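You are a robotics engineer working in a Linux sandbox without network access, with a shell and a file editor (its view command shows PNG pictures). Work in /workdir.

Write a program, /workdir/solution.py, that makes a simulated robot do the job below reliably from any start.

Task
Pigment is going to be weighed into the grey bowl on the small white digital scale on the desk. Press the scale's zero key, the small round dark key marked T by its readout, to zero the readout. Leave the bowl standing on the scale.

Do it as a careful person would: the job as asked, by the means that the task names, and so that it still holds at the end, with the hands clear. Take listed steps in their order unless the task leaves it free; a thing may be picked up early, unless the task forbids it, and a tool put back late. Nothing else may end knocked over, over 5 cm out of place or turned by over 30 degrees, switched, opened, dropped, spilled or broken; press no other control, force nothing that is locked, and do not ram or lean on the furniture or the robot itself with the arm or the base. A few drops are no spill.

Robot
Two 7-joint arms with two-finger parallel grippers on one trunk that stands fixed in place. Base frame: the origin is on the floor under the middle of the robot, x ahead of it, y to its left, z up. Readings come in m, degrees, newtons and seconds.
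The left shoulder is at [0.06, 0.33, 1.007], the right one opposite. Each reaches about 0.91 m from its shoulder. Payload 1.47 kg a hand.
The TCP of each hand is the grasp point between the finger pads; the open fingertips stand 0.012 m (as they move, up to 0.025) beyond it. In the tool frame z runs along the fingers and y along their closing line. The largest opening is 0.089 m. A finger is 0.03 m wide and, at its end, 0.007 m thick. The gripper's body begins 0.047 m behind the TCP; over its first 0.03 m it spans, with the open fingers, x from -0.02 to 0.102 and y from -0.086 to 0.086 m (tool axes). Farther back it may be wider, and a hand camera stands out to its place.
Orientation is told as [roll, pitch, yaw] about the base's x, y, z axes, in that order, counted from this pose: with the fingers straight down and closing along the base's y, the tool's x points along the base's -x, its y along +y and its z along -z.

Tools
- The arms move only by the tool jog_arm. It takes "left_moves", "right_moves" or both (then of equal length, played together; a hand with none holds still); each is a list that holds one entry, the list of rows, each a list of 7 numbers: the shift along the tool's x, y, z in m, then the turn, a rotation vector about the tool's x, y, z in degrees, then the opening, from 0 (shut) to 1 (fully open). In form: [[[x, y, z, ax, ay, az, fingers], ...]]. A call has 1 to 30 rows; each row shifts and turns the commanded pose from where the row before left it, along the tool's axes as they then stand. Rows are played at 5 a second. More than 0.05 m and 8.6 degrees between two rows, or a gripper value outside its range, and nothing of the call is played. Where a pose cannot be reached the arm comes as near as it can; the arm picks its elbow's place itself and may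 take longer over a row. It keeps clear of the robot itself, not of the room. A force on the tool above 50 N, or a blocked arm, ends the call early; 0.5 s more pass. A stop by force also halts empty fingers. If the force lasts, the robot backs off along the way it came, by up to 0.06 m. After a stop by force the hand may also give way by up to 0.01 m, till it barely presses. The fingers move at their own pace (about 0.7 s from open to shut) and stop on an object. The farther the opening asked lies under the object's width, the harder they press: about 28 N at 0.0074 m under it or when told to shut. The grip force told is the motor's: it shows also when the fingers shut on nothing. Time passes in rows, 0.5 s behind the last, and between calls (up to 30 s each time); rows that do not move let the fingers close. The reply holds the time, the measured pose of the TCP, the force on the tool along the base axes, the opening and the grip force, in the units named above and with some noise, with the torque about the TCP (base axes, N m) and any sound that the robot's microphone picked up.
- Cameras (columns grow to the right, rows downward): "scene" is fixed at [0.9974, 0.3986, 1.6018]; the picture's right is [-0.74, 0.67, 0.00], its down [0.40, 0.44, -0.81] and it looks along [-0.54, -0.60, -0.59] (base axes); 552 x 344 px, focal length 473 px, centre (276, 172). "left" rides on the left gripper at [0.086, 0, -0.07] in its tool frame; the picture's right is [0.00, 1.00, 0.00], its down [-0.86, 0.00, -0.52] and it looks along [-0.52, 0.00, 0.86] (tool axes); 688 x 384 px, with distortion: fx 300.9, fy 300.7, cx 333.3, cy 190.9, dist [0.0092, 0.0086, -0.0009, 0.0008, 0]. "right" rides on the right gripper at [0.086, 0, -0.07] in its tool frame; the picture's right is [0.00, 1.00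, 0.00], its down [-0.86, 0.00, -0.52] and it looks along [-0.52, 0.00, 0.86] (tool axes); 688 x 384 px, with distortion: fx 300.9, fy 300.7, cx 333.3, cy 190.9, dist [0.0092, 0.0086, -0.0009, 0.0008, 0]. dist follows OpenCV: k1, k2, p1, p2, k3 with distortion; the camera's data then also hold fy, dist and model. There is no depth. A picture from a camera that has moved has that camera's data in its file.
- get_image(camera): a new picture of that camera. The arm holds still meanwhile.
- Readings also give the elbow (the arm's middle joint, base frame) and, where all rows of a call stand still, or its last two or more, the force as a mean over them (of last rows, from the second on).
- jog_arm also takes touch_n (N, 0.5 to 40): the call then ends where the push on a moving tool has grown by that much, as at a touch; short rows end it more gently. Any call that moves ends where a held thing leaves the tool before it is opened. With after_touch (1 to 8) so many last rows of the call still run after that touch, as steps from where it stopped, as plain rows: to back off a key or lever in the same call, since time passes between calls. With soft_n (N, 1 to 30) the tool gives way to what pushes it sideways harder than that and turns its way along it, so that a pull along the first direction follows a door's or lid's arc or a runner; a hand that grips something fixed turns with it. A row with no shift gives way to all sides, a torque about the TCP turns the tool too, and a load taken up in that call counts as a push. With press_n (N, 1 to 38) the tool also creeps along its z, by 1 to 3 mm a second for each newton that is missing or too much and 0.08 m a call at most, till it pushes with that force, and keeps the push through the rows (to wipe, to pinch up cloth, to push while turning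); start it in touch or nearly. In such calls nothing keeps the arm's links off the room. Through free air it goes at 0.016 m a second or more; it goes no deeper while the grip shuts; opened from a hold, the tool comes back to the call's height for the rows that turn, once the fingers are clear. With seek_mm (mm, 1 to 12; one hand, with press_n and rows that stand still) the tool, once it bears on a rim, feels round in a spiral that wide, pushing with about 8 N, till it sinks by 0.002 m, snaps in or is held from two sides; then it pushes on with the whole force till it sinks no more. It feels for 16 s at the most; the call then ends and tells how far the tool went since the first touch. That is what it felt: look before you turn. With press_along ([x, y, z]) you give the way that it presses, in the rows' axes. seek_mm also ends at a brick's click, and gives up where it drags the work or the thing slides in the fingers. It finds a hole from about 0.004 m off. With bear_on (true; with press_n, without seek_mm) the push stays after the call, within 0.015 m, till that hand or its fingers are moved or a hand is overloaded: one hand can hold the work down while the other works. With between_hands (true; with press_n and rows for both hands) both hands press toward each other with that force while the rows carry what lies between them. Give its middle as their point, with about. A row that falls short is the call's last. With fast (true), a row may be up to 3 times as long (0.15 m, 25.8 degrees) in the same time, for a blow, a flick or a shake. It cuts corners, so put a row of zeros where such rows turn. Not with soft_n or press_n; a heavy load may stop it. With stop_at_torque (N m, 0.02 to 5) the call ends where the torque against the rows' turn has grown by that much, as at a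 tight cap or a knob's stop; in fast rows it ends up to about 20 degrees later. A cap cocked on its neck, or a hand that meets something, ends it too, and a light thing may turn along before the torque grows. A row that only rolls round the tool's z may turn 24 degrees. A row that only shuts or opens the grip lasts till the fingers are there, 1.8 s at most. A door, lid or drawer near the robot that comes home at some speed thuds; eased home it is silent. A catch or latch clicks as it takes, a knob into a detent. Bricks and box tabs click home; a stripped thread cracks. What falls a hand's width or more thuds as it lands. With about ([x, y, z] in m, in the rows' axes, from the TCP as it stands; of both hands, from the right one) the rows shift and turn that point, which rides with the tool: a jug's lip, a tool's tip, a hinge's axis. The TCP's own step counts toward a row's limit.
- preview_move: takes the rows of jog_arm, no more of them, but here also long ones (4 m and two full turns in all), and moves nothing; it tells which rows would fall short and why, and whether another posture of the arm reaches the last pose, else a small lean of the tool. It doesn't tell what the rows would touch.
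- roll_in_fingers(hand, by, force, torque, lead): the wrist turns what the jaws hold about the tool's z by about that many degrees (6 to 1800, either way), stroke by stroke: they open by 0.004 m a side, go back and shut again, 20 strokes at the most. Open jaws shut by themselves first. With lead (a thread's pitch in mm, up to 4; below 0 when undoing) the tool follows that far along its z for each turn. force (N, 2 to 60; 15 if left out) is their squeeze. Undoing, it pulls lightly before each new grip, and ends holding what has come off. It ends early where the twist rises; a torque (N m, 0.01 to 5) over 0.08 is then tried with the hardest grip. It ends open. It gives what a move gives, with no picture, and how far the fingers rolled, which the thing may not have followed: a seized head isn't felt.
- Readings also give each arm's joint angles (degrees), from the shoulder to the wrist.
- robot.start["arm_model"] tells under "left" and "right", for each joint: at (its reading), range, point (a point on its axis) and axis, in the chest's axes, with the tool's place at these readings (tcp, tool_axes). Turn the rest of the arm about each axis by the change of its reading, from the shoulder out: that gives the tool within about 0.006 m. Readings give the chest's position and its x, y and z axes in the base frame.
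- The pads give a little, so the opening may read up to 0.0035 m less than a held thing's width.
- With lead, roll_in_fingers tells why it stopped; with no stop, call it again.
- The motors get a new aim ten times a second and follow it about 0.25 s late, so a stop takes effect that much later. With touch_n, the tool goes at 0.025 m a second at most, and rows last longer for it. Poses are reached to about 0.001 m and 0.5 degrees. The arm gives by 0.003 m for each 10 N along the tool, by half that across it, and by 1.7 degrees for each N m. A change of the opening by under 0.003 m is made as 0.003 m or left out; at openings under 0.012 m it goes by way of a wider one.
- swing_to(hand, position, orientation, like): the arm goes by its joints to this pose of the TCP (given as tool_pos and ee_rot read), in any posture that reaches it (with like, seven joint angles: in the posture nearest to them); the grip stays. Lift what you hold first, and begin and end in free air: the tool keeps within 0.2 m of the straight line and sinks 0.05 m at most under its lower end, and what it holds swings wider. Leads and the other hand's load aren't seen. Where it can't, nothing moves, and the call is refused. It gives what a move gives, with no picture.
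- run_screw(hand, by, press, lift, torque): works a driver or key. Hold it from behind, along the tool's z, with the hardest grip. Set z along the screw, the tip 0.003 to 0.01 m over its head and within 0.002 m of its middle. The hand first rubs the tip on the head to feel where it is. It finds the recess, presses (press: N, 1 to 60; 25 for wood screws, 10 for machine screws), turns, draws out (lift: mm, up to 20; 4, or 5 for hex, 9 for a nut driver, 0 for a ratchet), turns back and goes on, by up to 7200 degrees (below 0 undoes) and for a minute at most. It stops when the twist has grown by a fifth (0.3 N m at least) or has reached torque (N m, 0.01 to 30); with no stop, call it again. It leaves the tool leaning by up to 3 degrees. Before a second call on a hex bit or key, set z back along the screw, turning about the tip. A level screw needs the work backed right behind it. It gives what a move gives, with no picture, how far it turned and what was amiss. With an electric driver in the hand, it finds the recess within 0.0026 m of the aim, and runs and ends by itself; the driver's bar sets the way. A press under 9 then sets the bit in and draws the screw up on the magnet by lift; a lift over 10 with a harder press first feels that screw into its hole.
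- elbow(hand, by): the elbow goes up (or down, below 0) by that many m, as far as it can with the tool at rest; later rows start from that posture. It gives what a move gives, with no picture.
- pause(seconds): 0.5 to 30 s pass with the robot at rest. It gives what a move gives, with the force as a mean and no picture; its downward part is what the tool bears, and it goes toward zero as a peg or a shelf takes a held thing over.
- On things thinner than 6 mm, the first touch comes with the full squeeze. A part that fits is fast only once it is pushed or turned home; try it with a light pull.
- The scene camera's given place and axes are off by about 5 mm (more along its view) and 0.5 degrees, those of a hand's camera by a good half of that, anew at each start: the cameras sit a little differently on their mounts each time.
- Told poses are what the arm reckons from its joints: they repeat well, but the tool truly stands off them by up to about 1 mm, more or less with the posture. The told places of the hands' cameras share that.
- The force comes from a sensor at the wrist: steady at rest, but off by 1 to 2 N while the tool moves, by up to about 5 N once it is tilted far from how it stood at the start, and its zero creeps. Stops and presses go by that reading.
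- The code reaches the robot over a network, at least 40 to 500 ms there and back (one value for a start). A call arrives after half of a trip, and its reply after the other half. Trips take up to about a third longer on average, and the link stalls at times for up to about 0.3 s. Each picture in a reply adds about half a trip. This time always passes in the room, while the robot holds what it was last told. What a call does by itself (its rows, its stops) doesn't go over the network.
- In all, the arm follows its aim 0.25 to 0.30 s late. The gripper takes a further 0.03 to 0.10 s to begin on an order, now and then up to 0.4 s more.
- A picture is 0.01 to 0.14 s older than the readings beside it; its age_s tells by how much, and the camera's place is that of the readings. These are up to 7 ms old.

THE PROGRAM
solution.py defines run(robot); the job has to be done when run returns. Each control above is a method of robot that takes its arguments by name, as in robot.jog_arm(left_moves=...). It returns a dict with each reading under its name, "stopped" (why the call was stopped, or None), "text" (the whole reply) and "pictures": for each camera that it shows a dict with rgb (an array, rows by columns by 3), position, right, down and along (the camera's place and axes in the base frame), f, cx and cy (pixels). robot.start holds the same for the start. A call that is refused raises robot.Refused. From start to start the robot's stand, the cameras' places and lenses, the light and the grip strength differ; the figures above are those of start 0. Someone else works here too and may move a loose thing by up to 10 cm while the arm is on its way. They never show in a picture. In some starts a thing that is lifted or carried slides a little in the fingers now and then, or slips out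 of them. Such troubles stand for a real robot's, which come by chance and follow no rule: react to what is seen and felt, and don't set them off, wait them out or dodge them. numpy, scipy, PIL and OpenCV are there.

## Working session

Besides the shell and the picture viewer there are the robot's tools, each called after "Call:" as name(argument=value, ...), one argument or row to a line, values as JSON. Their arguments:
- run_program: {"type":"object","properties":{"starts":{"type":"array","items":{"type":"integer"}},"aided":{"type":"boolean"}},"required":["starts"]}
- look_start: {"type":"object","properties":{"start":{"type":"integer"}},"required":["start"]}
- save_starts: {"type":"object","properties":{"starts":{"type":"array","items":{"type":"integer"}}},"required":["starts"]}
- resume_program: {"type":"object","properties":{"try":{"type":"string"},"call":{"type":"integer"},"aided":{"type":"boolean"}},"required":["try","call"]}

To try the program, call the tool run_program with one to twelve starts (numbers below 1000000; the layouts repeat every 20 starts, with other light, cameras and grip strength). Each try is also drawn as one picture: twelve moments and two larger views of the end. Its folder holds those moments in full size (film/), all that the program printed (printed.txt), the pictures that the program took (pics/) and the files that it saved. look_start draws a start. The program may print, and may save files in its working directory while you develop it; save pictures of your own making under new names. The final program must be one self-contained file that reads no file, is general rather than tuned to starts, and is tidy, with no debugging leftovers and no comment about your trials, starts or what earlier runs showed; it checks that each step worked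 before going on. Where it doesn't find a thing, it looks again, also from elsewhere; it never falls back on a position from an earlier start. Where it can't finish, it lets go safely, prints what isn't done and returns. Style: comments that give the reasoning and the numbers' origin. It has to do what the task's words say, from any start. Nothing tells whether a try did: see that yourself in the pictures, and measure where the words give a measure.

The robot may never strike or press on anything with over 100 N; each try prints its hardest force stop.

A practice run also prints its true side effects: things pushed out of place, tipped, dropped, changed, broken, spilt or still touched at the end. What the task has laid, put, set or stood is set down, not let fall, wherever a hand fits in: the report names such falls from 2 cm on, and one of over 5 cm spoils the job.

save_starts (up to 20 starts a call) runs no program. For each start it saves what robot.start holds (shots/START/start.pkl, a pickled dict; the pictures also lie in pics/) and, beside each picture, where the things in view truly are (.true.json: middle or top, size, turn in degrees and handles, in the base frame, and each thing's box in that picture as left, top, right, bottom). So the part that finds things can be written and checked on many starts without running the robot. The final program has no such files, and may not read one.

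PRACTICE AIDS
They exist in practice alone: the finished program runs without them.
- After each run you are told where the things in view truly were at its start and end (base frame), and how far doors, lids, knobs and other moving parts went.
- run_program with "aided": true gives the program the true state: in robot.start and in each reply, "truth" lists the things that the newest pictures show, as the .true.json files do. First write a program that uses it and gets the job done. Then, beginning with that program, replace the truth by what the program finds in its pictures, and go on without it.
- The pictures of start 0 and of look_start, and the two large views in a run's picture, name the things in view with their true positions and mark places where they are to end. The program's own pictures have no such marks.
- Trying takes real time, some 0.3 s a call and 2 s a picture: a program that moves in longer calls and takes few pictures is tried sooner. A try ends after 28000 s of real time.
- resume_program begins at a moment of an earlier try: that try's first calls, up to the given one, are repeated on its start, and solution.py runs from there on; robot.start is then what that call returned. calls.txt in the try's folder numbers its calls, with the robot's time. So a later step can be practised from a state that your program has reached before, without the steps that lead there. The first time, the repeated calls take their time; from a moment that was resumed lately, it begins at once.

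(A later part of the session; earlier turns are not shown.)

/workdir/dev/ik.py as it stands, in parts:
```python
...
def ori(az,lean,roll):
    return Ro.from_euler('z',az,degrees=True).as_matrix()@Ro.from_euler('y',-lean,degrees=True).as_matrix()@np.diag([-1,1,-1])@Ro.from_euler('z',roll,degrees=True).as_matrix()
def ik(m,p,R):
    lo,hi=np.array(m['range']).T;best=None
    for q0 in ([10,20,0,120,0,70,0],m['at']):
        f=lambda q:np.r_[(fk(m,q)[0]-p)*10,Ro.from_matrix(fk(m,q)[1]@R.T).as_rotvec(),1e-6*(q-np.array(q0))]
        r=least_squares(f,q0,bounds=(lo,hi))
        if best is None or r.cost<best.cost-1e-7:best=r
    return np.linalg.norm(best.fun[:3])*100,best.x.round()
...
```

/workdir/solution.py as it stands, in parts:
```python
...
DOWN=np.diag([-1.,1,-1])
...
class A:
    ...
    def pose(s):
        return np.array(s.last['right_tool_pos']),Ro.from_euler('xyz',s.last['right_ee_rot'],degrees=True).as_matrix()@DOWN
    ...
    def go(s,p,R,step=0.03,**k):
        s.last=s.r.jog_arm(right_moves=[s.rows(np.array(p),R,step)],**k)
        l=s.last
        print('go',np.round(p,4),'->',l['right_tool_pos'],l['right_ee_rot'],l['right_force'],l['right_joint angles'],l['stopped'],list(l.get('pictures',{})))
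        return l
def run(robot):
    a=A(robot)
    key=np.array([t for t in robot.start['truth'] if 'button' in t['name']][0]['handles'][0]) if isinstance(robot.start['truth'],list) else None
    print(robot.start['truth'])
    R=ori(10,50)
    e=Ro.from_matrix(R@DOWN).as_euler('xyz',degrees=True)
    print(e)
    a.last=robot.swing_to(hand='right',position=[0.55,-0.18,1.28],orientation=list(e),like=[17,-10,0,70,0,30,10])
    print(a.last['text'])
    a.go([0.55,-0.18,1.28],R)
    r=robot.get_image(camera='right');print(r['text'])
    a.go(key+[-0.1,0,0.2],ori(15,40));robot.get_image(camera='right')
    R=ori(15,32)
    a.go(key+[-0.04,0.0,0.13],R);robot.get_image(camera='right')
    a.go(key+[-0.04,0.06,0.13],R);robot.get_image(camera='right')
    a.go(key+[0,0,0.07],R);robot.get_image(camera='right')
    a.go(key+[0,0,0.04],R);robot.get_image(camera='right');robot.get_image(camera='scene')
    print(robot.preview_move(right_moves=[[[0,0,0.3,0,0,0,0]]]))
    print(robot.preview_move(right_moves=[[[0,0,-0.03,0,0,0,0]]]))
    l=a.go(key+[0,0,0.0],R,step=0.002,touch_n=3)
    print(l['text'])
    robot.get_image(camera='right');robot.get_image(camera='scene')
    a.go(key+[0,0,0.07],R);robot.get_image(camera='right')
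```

View /workdir/dev/m.png

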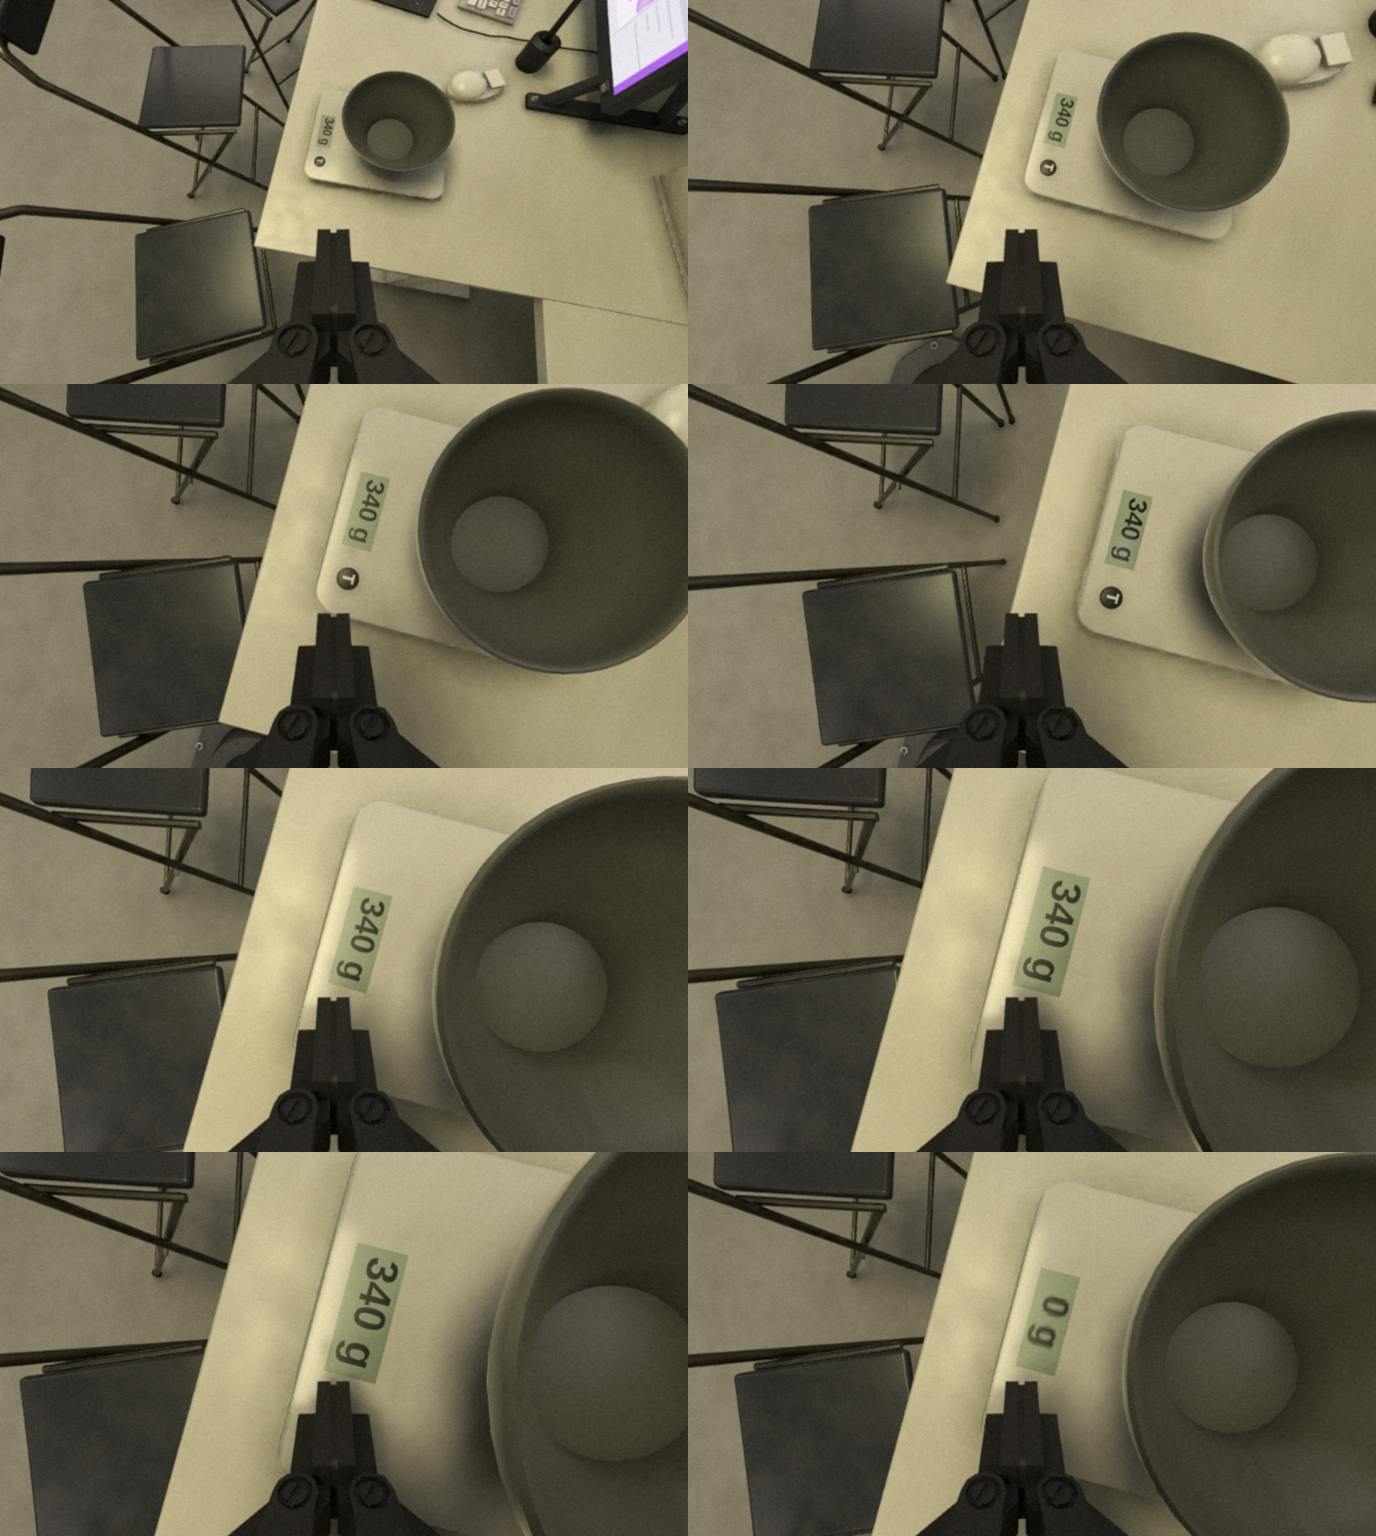

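View /workdir/runs/002_start0/film.png

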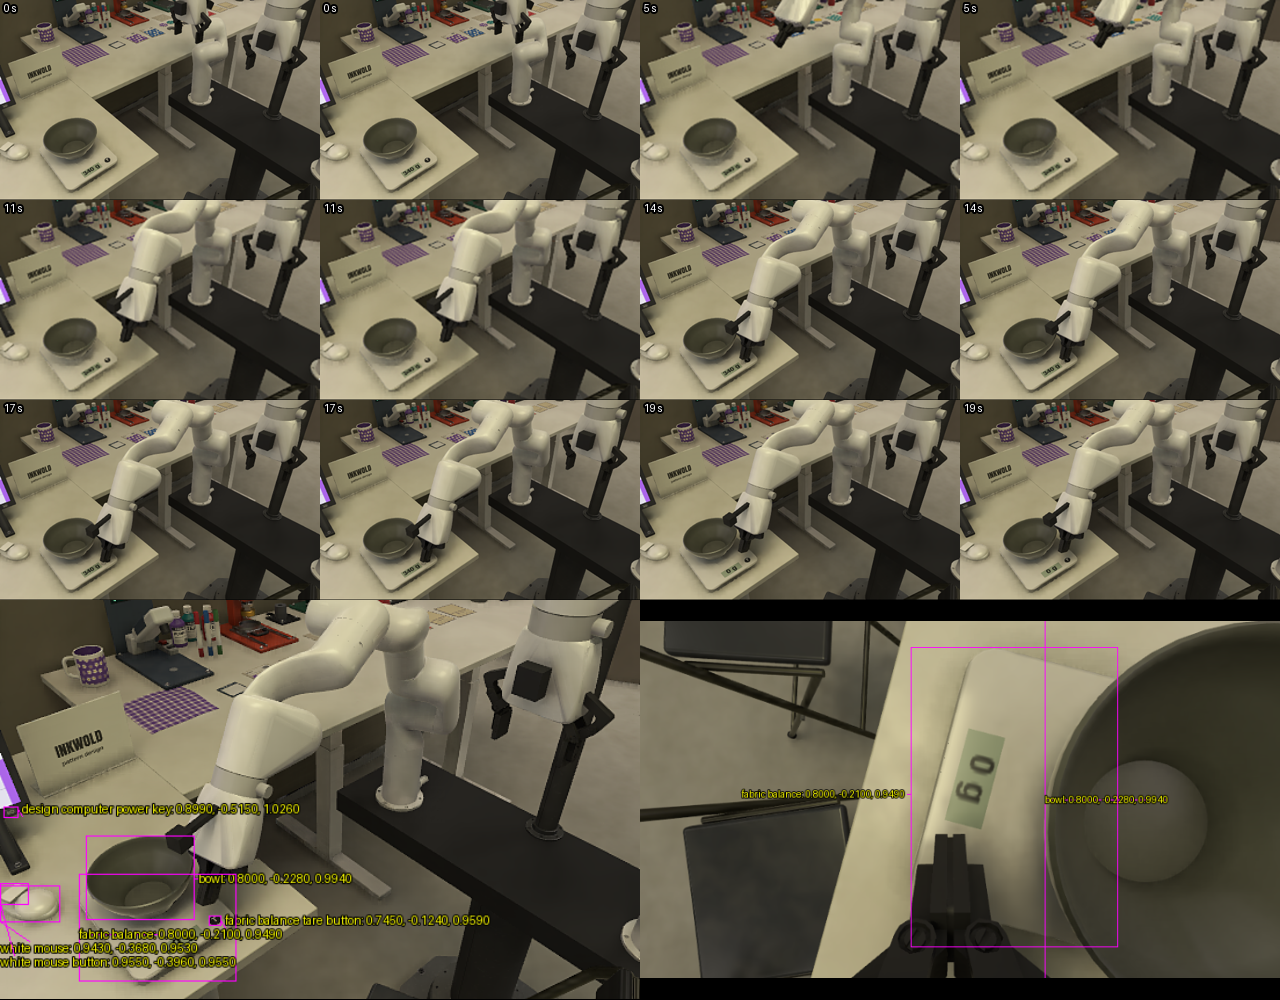

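```bash
cd /workdir; cat > dev/ik2.py <<'E'
import sys; sys.path.insert(0,'dev')
from ik import *
m=s['arm_model']['right']
for key in ([.745,-.124,.961],[.795,-.074,.961]):
  for az in (0,-10,-20):
    for lean in (30,35,40):
        print(key,az,lean,[ (round(e,1),q.astype(int).tolist()) for e,q in [ik(m,np.array(key)+d,ori(az,lean,180)) for d in ([0,0,0.02],[0,0,0.07],[-.04,0,.13])]])
E
python3 dev/ik2.py
python3 - <<'E'
s=open('/workdir/solution.py').read()
s=s[:s.index('def run')]+'''def run(robot):
    a=A(robot)
    key=np.array([t for t in robot.start['truth'] if 'button' in t['name']][0]['handles'][0])
    def now(l): return [t['now'] for t in l['truth'] if 'tare' in t['name']], [x for x in l['text'].split('\\n') if 'heard' in x], l.get('heard')
    R=ori(10,50)
    e=Ro.from_matrix(R@DOWN).as_euler('xyz',degrees=True)
    a.last=robot.swing_to(hand='right',position=[0.55,-0.18,1.28],orientation=list(e),like=[17,-10,0,70,0,30,10])
    a.go([0.55,-0.18,1.28],R)
    R=ori(0,35)
    a.go(key+[-0.04,0.0,0.13],R);robot.get_image(camera='right')
    a.go(key+[0,0,0.05],R);a.go(key+[0,0,0.032],R)
    for i in range(14):
        a.last=l=robot.jog_arm(right_moves=[[[*map(float,R.T@[0,0,-0.0006]),0,0,0,0],[0]*7,[0]*7,[0]*7]])
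        print(i,np.round(np.array(l['right_tool_pos'])-key,4),l['right_force'],now(l))
    robot.get_image(camera='right');robot.get_image(camera='scene')
    a.go(key+[0,0,0.06],R);robot.get_image(camera='right')
    for dx in np.arange(-0.02,0.0141,0.002):
        a.go(key+[dx,0,0.034],R)
        a.go(key+[dx,0,0.032],R)
        l=a.go(key+[dx,0,0.018],R,step=0.0005,touch_n=2.5)
        print('PROBE',round(dx,3),np.round(np.array(l['right_tool_pos'])-key,4),l['right_force'],now(l))
        a.go(key+[dx,0,0.036],R)
        if abs(dx*1000)%4<0.5: robot.get_image(camera='right')
    a.go(key+[0,0,0.07],R);robot.get_image(camera='right')
'''
open('/workdir/solution.py','w').write(s)
E
```

```text
[0.745, -0.124, 0.961] 0 30 [(np.float64(0.0), [24, 29, -7, 86, -10, 37, 26]), (np.float64(0.0), [23, 28, -5, 81, -10, 44, 24]), (np.float64(0.0), [22, 18, -2, 84, -12, 50, 26])]
[0.745, -0.124, 0.961] 0 35 [(np.float64(0.0), [27, 27, -10, 92, -13, 28, 29]), (np.float64(0.0), [24, 25, -7, 87, -14, 35, 28]), (np.float64(0.0), [22, 16, -2, 90, -17, 42, 30])]
[0.745, -0.124, 0.961] 0 40 [(np.float64(0.0), [31, 27, -15, 97, -17, 20, 33]), (np.float64(0.0), [27, 23, -10, 93, -18, 27, 32]), (np.float64(0.0), [23, 13, -3, 96, -22, 35, 34])]
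[0.745, -0.124, 0.961] -10 30 [(np.float64(0.0), [28, 31, -11, 83, -14, 41, 39]), (np.float64(0.0), [27, 29, -9, 77, -14, 48, 37]), (np.float64(0.0), [26, 20, -5, 81, -17, 54, 39])]
[0.745, -0.124, 0.961] -10 35 [(np.float64(0.0), [27, 29, -9, 88, -23, 34, 46]), (np.float64(0.0), [28, 27, -9, 84, -20, 41, 42]), (np.float64(0.0), [26, 18, -5, 87, -22, 47, 43])]
[0.745, -0.124, 0.961] -10 40 [(np.float64(0.0), [29, 28, -11, 93, -31, 28, 54]), (np.float64(0.0), [32, 25, -14, 89, -25, 34, 47]), (np.float64(0.0), [27, 15, -5, 92, -29, 41, 49])]
[0.745, -0.124, 0.961] -20 30 [(np.float64(0.0), [32, 34, -14, 79, -16, 47, 50]), (np.float64(0.0), [30, 32, -12, 72, -16, 54, 48]), (np.float64(0.0), [29, 23, -8, 76, -20, 60, 50])]
[0.745, -0.124, 0.961] -20 35 [(np.float64(0.0), [34, 32, -16, 84, -23, 41, 56]), (np.float64(0.0), [29, 29, -9, 78, -25, 48, 55]), (np.float64(0.0), [30, 20, -8, 82, -26, 54, 55])]
[0.745, -0.124, 0.961] -20 40 [(np.float64(0.0), [29, 30, -8, 87, -37, 38, 67]), (np.float64(0.0), [30, 28, -9, 83, -32, 43, 61]), (np.float64(0.0), [31, 18, -7, 87, -33, 50, 60])]
[0.795, -0.074, 0.961] 0 30 [(np.float64(0.0), [26, 45, -7, 60, -7, 47, 26]), (np.float64(0.0), [25, 46, -7, 51, -7, 55, 24]), (np.float64(0.0), [26, 35, -5, 59, -10, 59, 26])]
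[0.795, -0.074, 0.961] 0 35 [(np.float64(0.0), [28, 42, -10, 69, -10, 37, 29]), (np.float64(0.0), [27, 41, -9, 62, -10, 45, 27]), (np.float64(0.0), [28, 31, -6, 68, -13, 49, 29])]
[0.795, -0.074, 0.961] 0 40 [(np.float64(0.0), [30, 40, -12, 75, -15, 29, 34]), (np.float64(0.0), [29, 38, -11, 70, -13, 36, 31]), (np.float64(0.0), [29, 28, -8, 76, -17, 41, 33])]
[0.795, -0.074, 0.961] -10 30 [(np.float64(0.0), [29, 48, -11, 55, -9, 52, 37]), (np.float64(0.0), [28, 50, -11, 43, -9, 62, 35]), (np.float64(0.0), [30, 39, -9, 52, -12, 64, 37])]
[0.795, -0.074, 0.961] -10 35 [(np.float64(0.0), [32, 45, -14, 64, -13, 43, 41]), (np.float64(0.0), [29, 44, -10, 56, -15, 51, 40]), (np.float64(0.0), [32, 34, -10, 63, -16, 55, 40])]
[0.795, -0.074, 0.961] -10 40 [(np.float64(0.0), [36, 43, -19, 71, -16, 36, 45]), (np.float64(0.0), [29, 40, -9, 64, -22, 43, 46]), (np.float64(0.0), [31, 30, -9, 71, -24, 48, 46])]
[0.795, -0.074, 0.961] -20 30 [(np.float64(0.0), [31, 54, -15, 45, -10, 60, 48]), (np.float64(0.3), [30, 62, -22, 23, 0, 74, 43]), (np.float64(0.0), [32, 45, -13, 41, -12, 72, 46])]
[0.795, -0.074, 0.961] -20 35 [(np.float64(0.0), [33, 49, -16, 55, -16, 52, 52]), (np.float64(0.0), [32, 50, -16, 46, -14, 60, 49]), (np.float64(0.0), [35, 39, -14, 54, -17, 63, 50])]
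[0.795, -0.074, 0.961] -20 40 [(np.float64(0.0), [31, 46, -11, 62, -28, 47, 61]), (np.float64(0.0), [35, 46, -17, 56, -20, 52, 54]), (np.float64(0.0), [37, 35, -15, 63, -24, 56, 55])]
```

Call:
run_program(
  starts=[3],
  aided=true,
)

```text
start 3: the program ran to its end; ended at 178 s after 104 calls; force stops 0; side effects: none; picture: runs/003_start3/film.png
truly, at the start (base frame, m): fabric balance tare button middle [0.745, -0.124, 0.959], slid to -0.0 (shut 0.0, open 0.002); bowl middle [0.8, -0.228, 0.994], turned 180.0 degrees
truly, at the end (base frame, m): fabric balance tare button middle [0.745, -0.124, 0.959], slid to -0.0 (shut 0.0, open 0.002); bowl middle [0.8, -0.228, 0.994], turned 180.0 degrees; fabric balance middle [0.8, -0.21, 0.949], turned 180.0 degrees; white mouse middle [0.943, -0.368, 0.953], turned -156.0 degrees; white mouse button middle [0.955, -0.396, 0.955], slid to -0.0 (shut 0.0, open 0.002); design computer power key middle [0.899, -0.515, 1.026], slid to -0.0 (shut 0.0, open 0.002); tablet pen middle [1.013, -0.459, 1.019], turned 180.0 degrees; pen stand middle [1.013, -0.462, 0.966], turned 180.0 degrees
truly, parts that move: fabric balance tare button slides from 0 (shut) to 2 (open) mm: -0 at the start, -0 to 1.5 on the way, -0 at the end; white mouse button slides from 0 (shut) to 2 (open) mm: -0 at the start, -0 to -0 on the way, -0 at the end; design computer power key slides from 0 (shut) to 2 (open) mm: -0 at the start, -0 to -0 on the way, -0 at the end
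 35.1, -179.9] [-0.2, 0.2, -0.4] [20.8, 28.5, -3.1, 87.5, -17.7, 31.7, 31.0] None []
go [ 0.755 -0.124  0.993] -> [0.7549, -0.1236, 0.9934] [0.0, 34.7, 179.9] [-0.2, 0.1, -0.2] [20.6, 28.6, -2.8, 87.4, -17.3, 32.0, 30.7] None []
go [ 0.755 -0.124  0.979] -> [0.7547, -0.1239, 0.9842] [0.0, 34.7, 180.0] [0.1, 0.1, 0.7] [20.7, 29.0, -3.1, 88.3, -17.6, 30.8, 31.1] stopped in row 23 (right hand): the force on the tool changed by as much as was asked; the commanded pose now lies on the row's line, as far along as the tool got []
PROBE 0.01 [0.0097 0.0001 0.0232] [0.1, 0.1, 0.7] ([-0.0], [], None)
go [ 0.755 -0.124  0.997] -> [0.7541, -0.124, 0.9962] [-0.4, 35.2, 179.7] [-0.1, 0.0, -0.5] [20.7, 28.0, -2.9, 88.1, -17.4, 31.2, 30.9] None []
go [ 0.757 -0.124  0.995] -> [0.7577, -0.1237, 0.9958] [0.2, 35.2, -179.9] [-0.2, 0.2, -0.2] [20.8, 28.8, -3.1, 86.8, -17.6, 31.9, 30.8] None []
go [ 0.757 -0.124  0.993] -> [0.757, -0.1248, 0.9932] [0.2, 35.1, -179.9] [-0.2, 0.4, -0.1] [20.7, 28.8, -3.1, 87.3, -17.7, 31.5, 30.9] None []
go [ 0.757 -0.124  0.979] -> [0.7568, -0.1247, 0.984] [0.2, 35.1, -179.9] [-0.2, 0.0, 0.6] [20.9, 29.2, -3.4, 88.2, -18.0, 30.3, 31.4] stopped in row 23 (right hand): the force on the tool changed by as much as was asked; the commanded pose now lies on the row's line, as far along as the tool got []
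PROBE 0.012 [ 0.0118 -0.0007  0.023 ] [-0.2, 0.0, 0.6] ([-0.0], [], None)
go [ 0.757 -0.124  0.997] -> [0.7571, -0.1235, 0.9972] [-0.1, 34.9, 179.9] [-0.1, 0.5, 0.2] [20.6, 28.7, -2.8, 86.6, -17.1, 32.4, 30.4] None []
go [ 0.759 -0.124  0.995] -> [0.759, -0.1241, 0.9949] [-0.1, 34.8, 179.9] [-0.1, 0.0, -0.3] [20.4, 29.2, -2.8, 86.3, -17.0, 32.3, 30.3] None []
go [ 0.759 -0.124  0.993] -> [0.7585, -0.1243, 0.9927] [-0.1, 35.1, -179.8] [-0.4, 0.1, -0.4] [20.4, 29.1, -2.9, 86.9, -17.2, 31.5, 30.3] None []
go [ 0.759 -0.124  0.979] -> [0.7584, -0.1242, 0.9841] [0.0, 35.1, -179.8] [0.0, 0.0, 0.8] [20.5, 29.5, -3.1, 87.7, -17.6, 30.3, 30.7] stopped in row 23 (right hand): the force on the tool changed by as much as was asked; the commanded pose now lies on the row's line, as far along as the tool got []
PROBE 0.014 [ 0.0134 -0.0002  0.0231] [0.0, 0.0, 0.8] ([-0.0], [], None)
go [ 0.759 -0.124  0.997] -> [0.7593, -0.124, 0.9961] [0.0, 35.0, 179.7] [0.1, 0.1, 0.0] [20.7, 29.2, -3.1, 86.2, -17.3, 32.3, 30.7] None []
go [ 0.745 -0.124  1.031] -> [0.7443, -0.1235, 1.0313] [0.0, 35.2, -179.8] [-0.2, 0.1, -0.4] [20.9, 24.6, -2.5, 87.4, -16.8, 35.4, 29.7] None []
```

```bash
cd /workdir; grep -v '^go' runs/003_start3/printed.txt | cut -c1-200; python3 -c "
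import cv2,glob,numpy as np
f=sorted(glob.glob('runs/003_start3/pics/*right.png'))[1:];print(len(f))
ims=[cv2.imread(x)[40:330,200:520] for x in f]
ims+=[ims[0]*0]*(-len(ims)%5)
cv2.imwrite('dev/m.png',np.vstack([np.hstack(ims[i:i+5]) for i in range(0,len(ims),5)]))"
```

```text
0 [0.0002 0.0003 0.032 ] [-0.1, 0.0, -0.1] ([-0.0], [], None)
1 [0.    0.    0.031] [-0.1, 0.1, -0.1] ([-0.0], [], None)
2 [0.     0.     0.0311] [0.0, 0.1, -0.1] ([-0.0], [], None)
3 [ 0.0002 -0.0001  0.0301] [0.0, 0.1, 0.0] ([-0.0], [], None)
4 [ 0.0002 -0.0001  0.0302] [-0.2, -0.1, -0.2] ([-0.0], [], None)
5 [ 0.0012 -0.0002  0.0289] [0.0, 0.3, -0.1] ([-0.0], [], None)
6 [ 0.0009 -0.0002  0.0281] [0.0, 0.3, -0.2] ([-0.0], [], None)
7 [ 0.0009 -0.0002  0.0282] [-0.2, 0.3, 0.0] ([-0.0], [], None)
8 [ 0.001  -0.0005  0.0272] [-0.4, 0.2, -0.1] ([-0.0], [], None)
9 [ 0.0011 -0.0005  0.0273] [-0.3, 0.3, 0.0] ([-0.0], [], None)
10 [ 0.001  -0.0005  0.0261] [-0.3, 0.1, -0.1] ([-0.0], [], None)
11 [ 0.0011 -0.0005  0.0261] [-0.2, 0.1, -0.1] ([-0.0], [], None)
12 [ 0.0011 -0.0004  0.0256] [0.2, 0.5, 0.7] ([0.0002], [], None)
13 [ 0.0012 -0.0002  0.0247] [0.1, 0.3, 1.2] ([0.0008], [], None)
PROBE -0.02 [-0.0198  0.0004  0.0232] [0.0, -0.1, 0.7] ([-0.0], [], None)
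PROBE -0.018 [-0.0183 -0.0002  0.0233] [-0.1, 0.1, 0.6] ([-0.0], [], None)
PROBE -0.016 [-0.0161 -0.0002  0.0233] [0.0, 0.1, 0.6] ([-0.0], [], None)
PROBE -0.014 [-0.0143 -0.0006  0.0231] [-0.3, 0.1, 0.8] ([-0.0], [], None)
PROBE -0.012 [-0.0121  0.0006  0.0237] [-0.6, -0.3, 1.3] ([0.0011], ['heard: click'], 'click')
PROBE -0.01 [-0.0097  0.0002  0.0241] [0.5, 0.0, 1.9] ([0.0015], ['heard: click'], 'click')
PROBE -0.008 [-0.0082 -0.0007  0.0242] [0.6, -0.1, 1.9] ([0.0014], ['heard: click'], 'click')
PROBE -0.006 [-0.0065  0.0005  0.0241] [0.5, -0.1, 1.8] ([0.0015], ['heard: click'], 'click')
PROBE -0.004 [-0.004   0.0005  0.0244] [0.4, 0.4, 1.7] ([0.0014], ['heard: click'], 'click')
PROBE -0.002 [-0.0018  0.0001  0.0241] [0.5, 0.0, 1.9] ([0.0014], ['heard: click'], 'click')
PROBE -0.0 [ 0.     -0.0006  0.0241] [0.3, 0.2, 1.7] ([0.0015], ['heard: click'], 'click')
PROBE 0.002 [0.002  0.0002 0.0239] [0.4, 0.2, 1.8] ([0.0014], ['heard: click'], 'click')
PROBE 0.004 [ 0.0041 -0.0004  0.0243] [0.4, 0.1, 1.9] ([0.0013], ['heard: click'], 'click')
PROBE 0.006 [ 0.0061 -0.0001  0.0241] [0.3, 0.3, 1.6] ([0.0014], ['heard: click'], 'click')
PROBE 0.008 [ 0.0083 -0.0001  0.0236] [0.2, 0.1, 0.5] ([-0.0], [], None)
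PROBE 0.01 [0.0097 0.0001 0.0232] [0.1, 0.1, 0.7] ([-0.0], [], None)
PROBE 0.012 [ 0.0118 -0.0007  0.023 ] [-0.2, 0.0, 0.6] ([-0.0], [], None)
PROBE 0.014 [ 0.0134 -0.0002  0.0231] [0.0, 0.0, 0.8] ([-0.0], [], None)
10
```

View /workdir/dev/m.png

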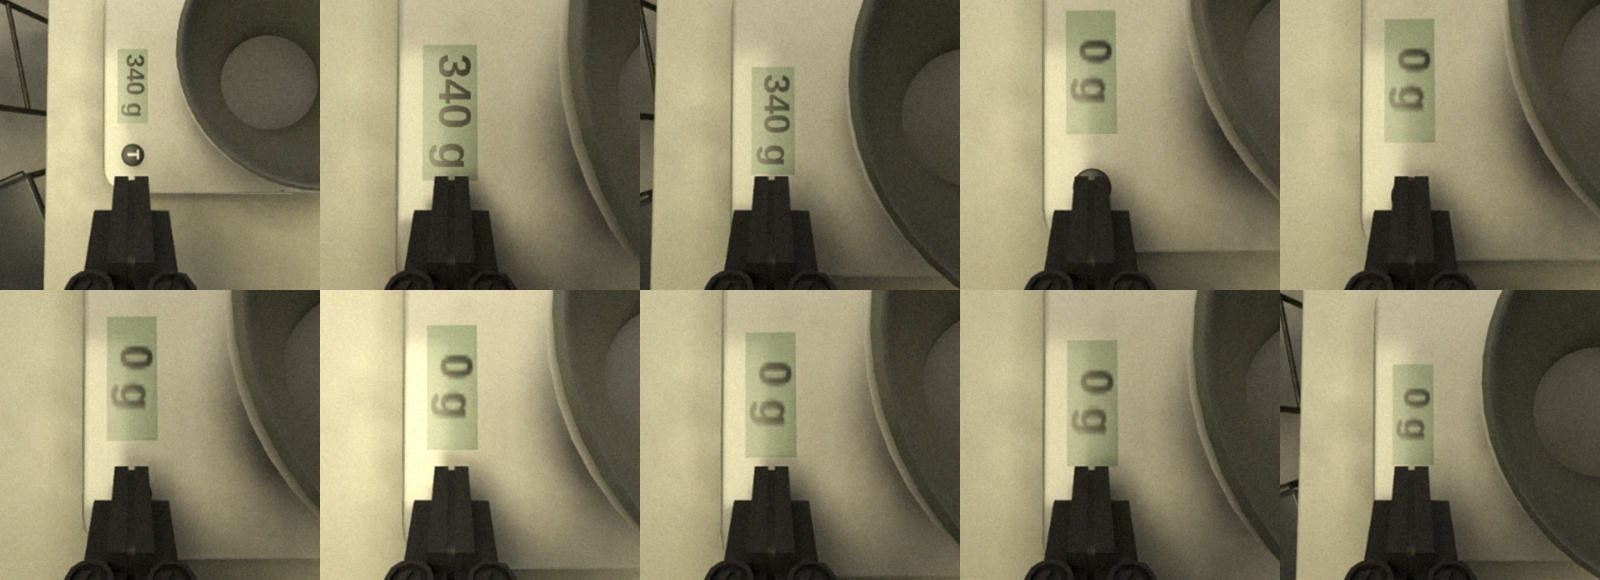

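```bash
cd /workdir; python3 - <<'E'
s=open('/workdir/solution.py').read()
s=s[:s.index('def run')]+'''def run(robot):
    a=A(robot)
    tr=list(robot.start['truth'])
    R=ori(10,50)
    e=Ro.from_matrix(R@DOWN).as_euler('xyz',degrees=True)
    a.last=robot.swing_to(hand='right',position=[0.55,-0.18,1.28],orientation=list(e),like=[17,-10,0,70,0,30,10])
    a.go([0.55,-0.18,1.28],R)
    pics=[]
    def shot():
        r=robot.get_image(camera='right');pics.append((r['pictures']['right'],a.pose()));return r
    r=shot()
    key=np.array([t for t in r['truth'] if 'tare' in t['name']][0]['handles'][0])
    a.go([0.58,-0.06,1.26],R);shot()
    R=ori(-10,37)
    f=np.array([np.cos(np.radians(-10)),np.sin(np.radians(-10)),0]);l=np.array([-f[1],f[0],0])
    a.go(key-0.05*f+0.07*l+[0,0,0.12],R);shot()
    a.go(key-0.04*f+[0,0,0.09],R);shot()
    tip=R@[-0.012,0,0.023]
    a.go(key-tip+[0,0,0.015],R,step=0.005,touch_n=6)
    r=a.go(key-tip+[0,0,-0.012],R,step=0.001,touch_n=4)
    print('PRESS',np.round(a.pose()[0]+tip-key,4),r.get('heard'),r['right_force'])
    a.go(key-0.04*f+[0,0,0.09],R);shot()
    a.go([0.58,-0.06,1.26],ori(10,50));shot()
    pickle.dump((key,pics),open('data.pkl','wb'))
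'''
open('/workdir/solution.py','w').write(s)
E
```

```text
(no output)
```

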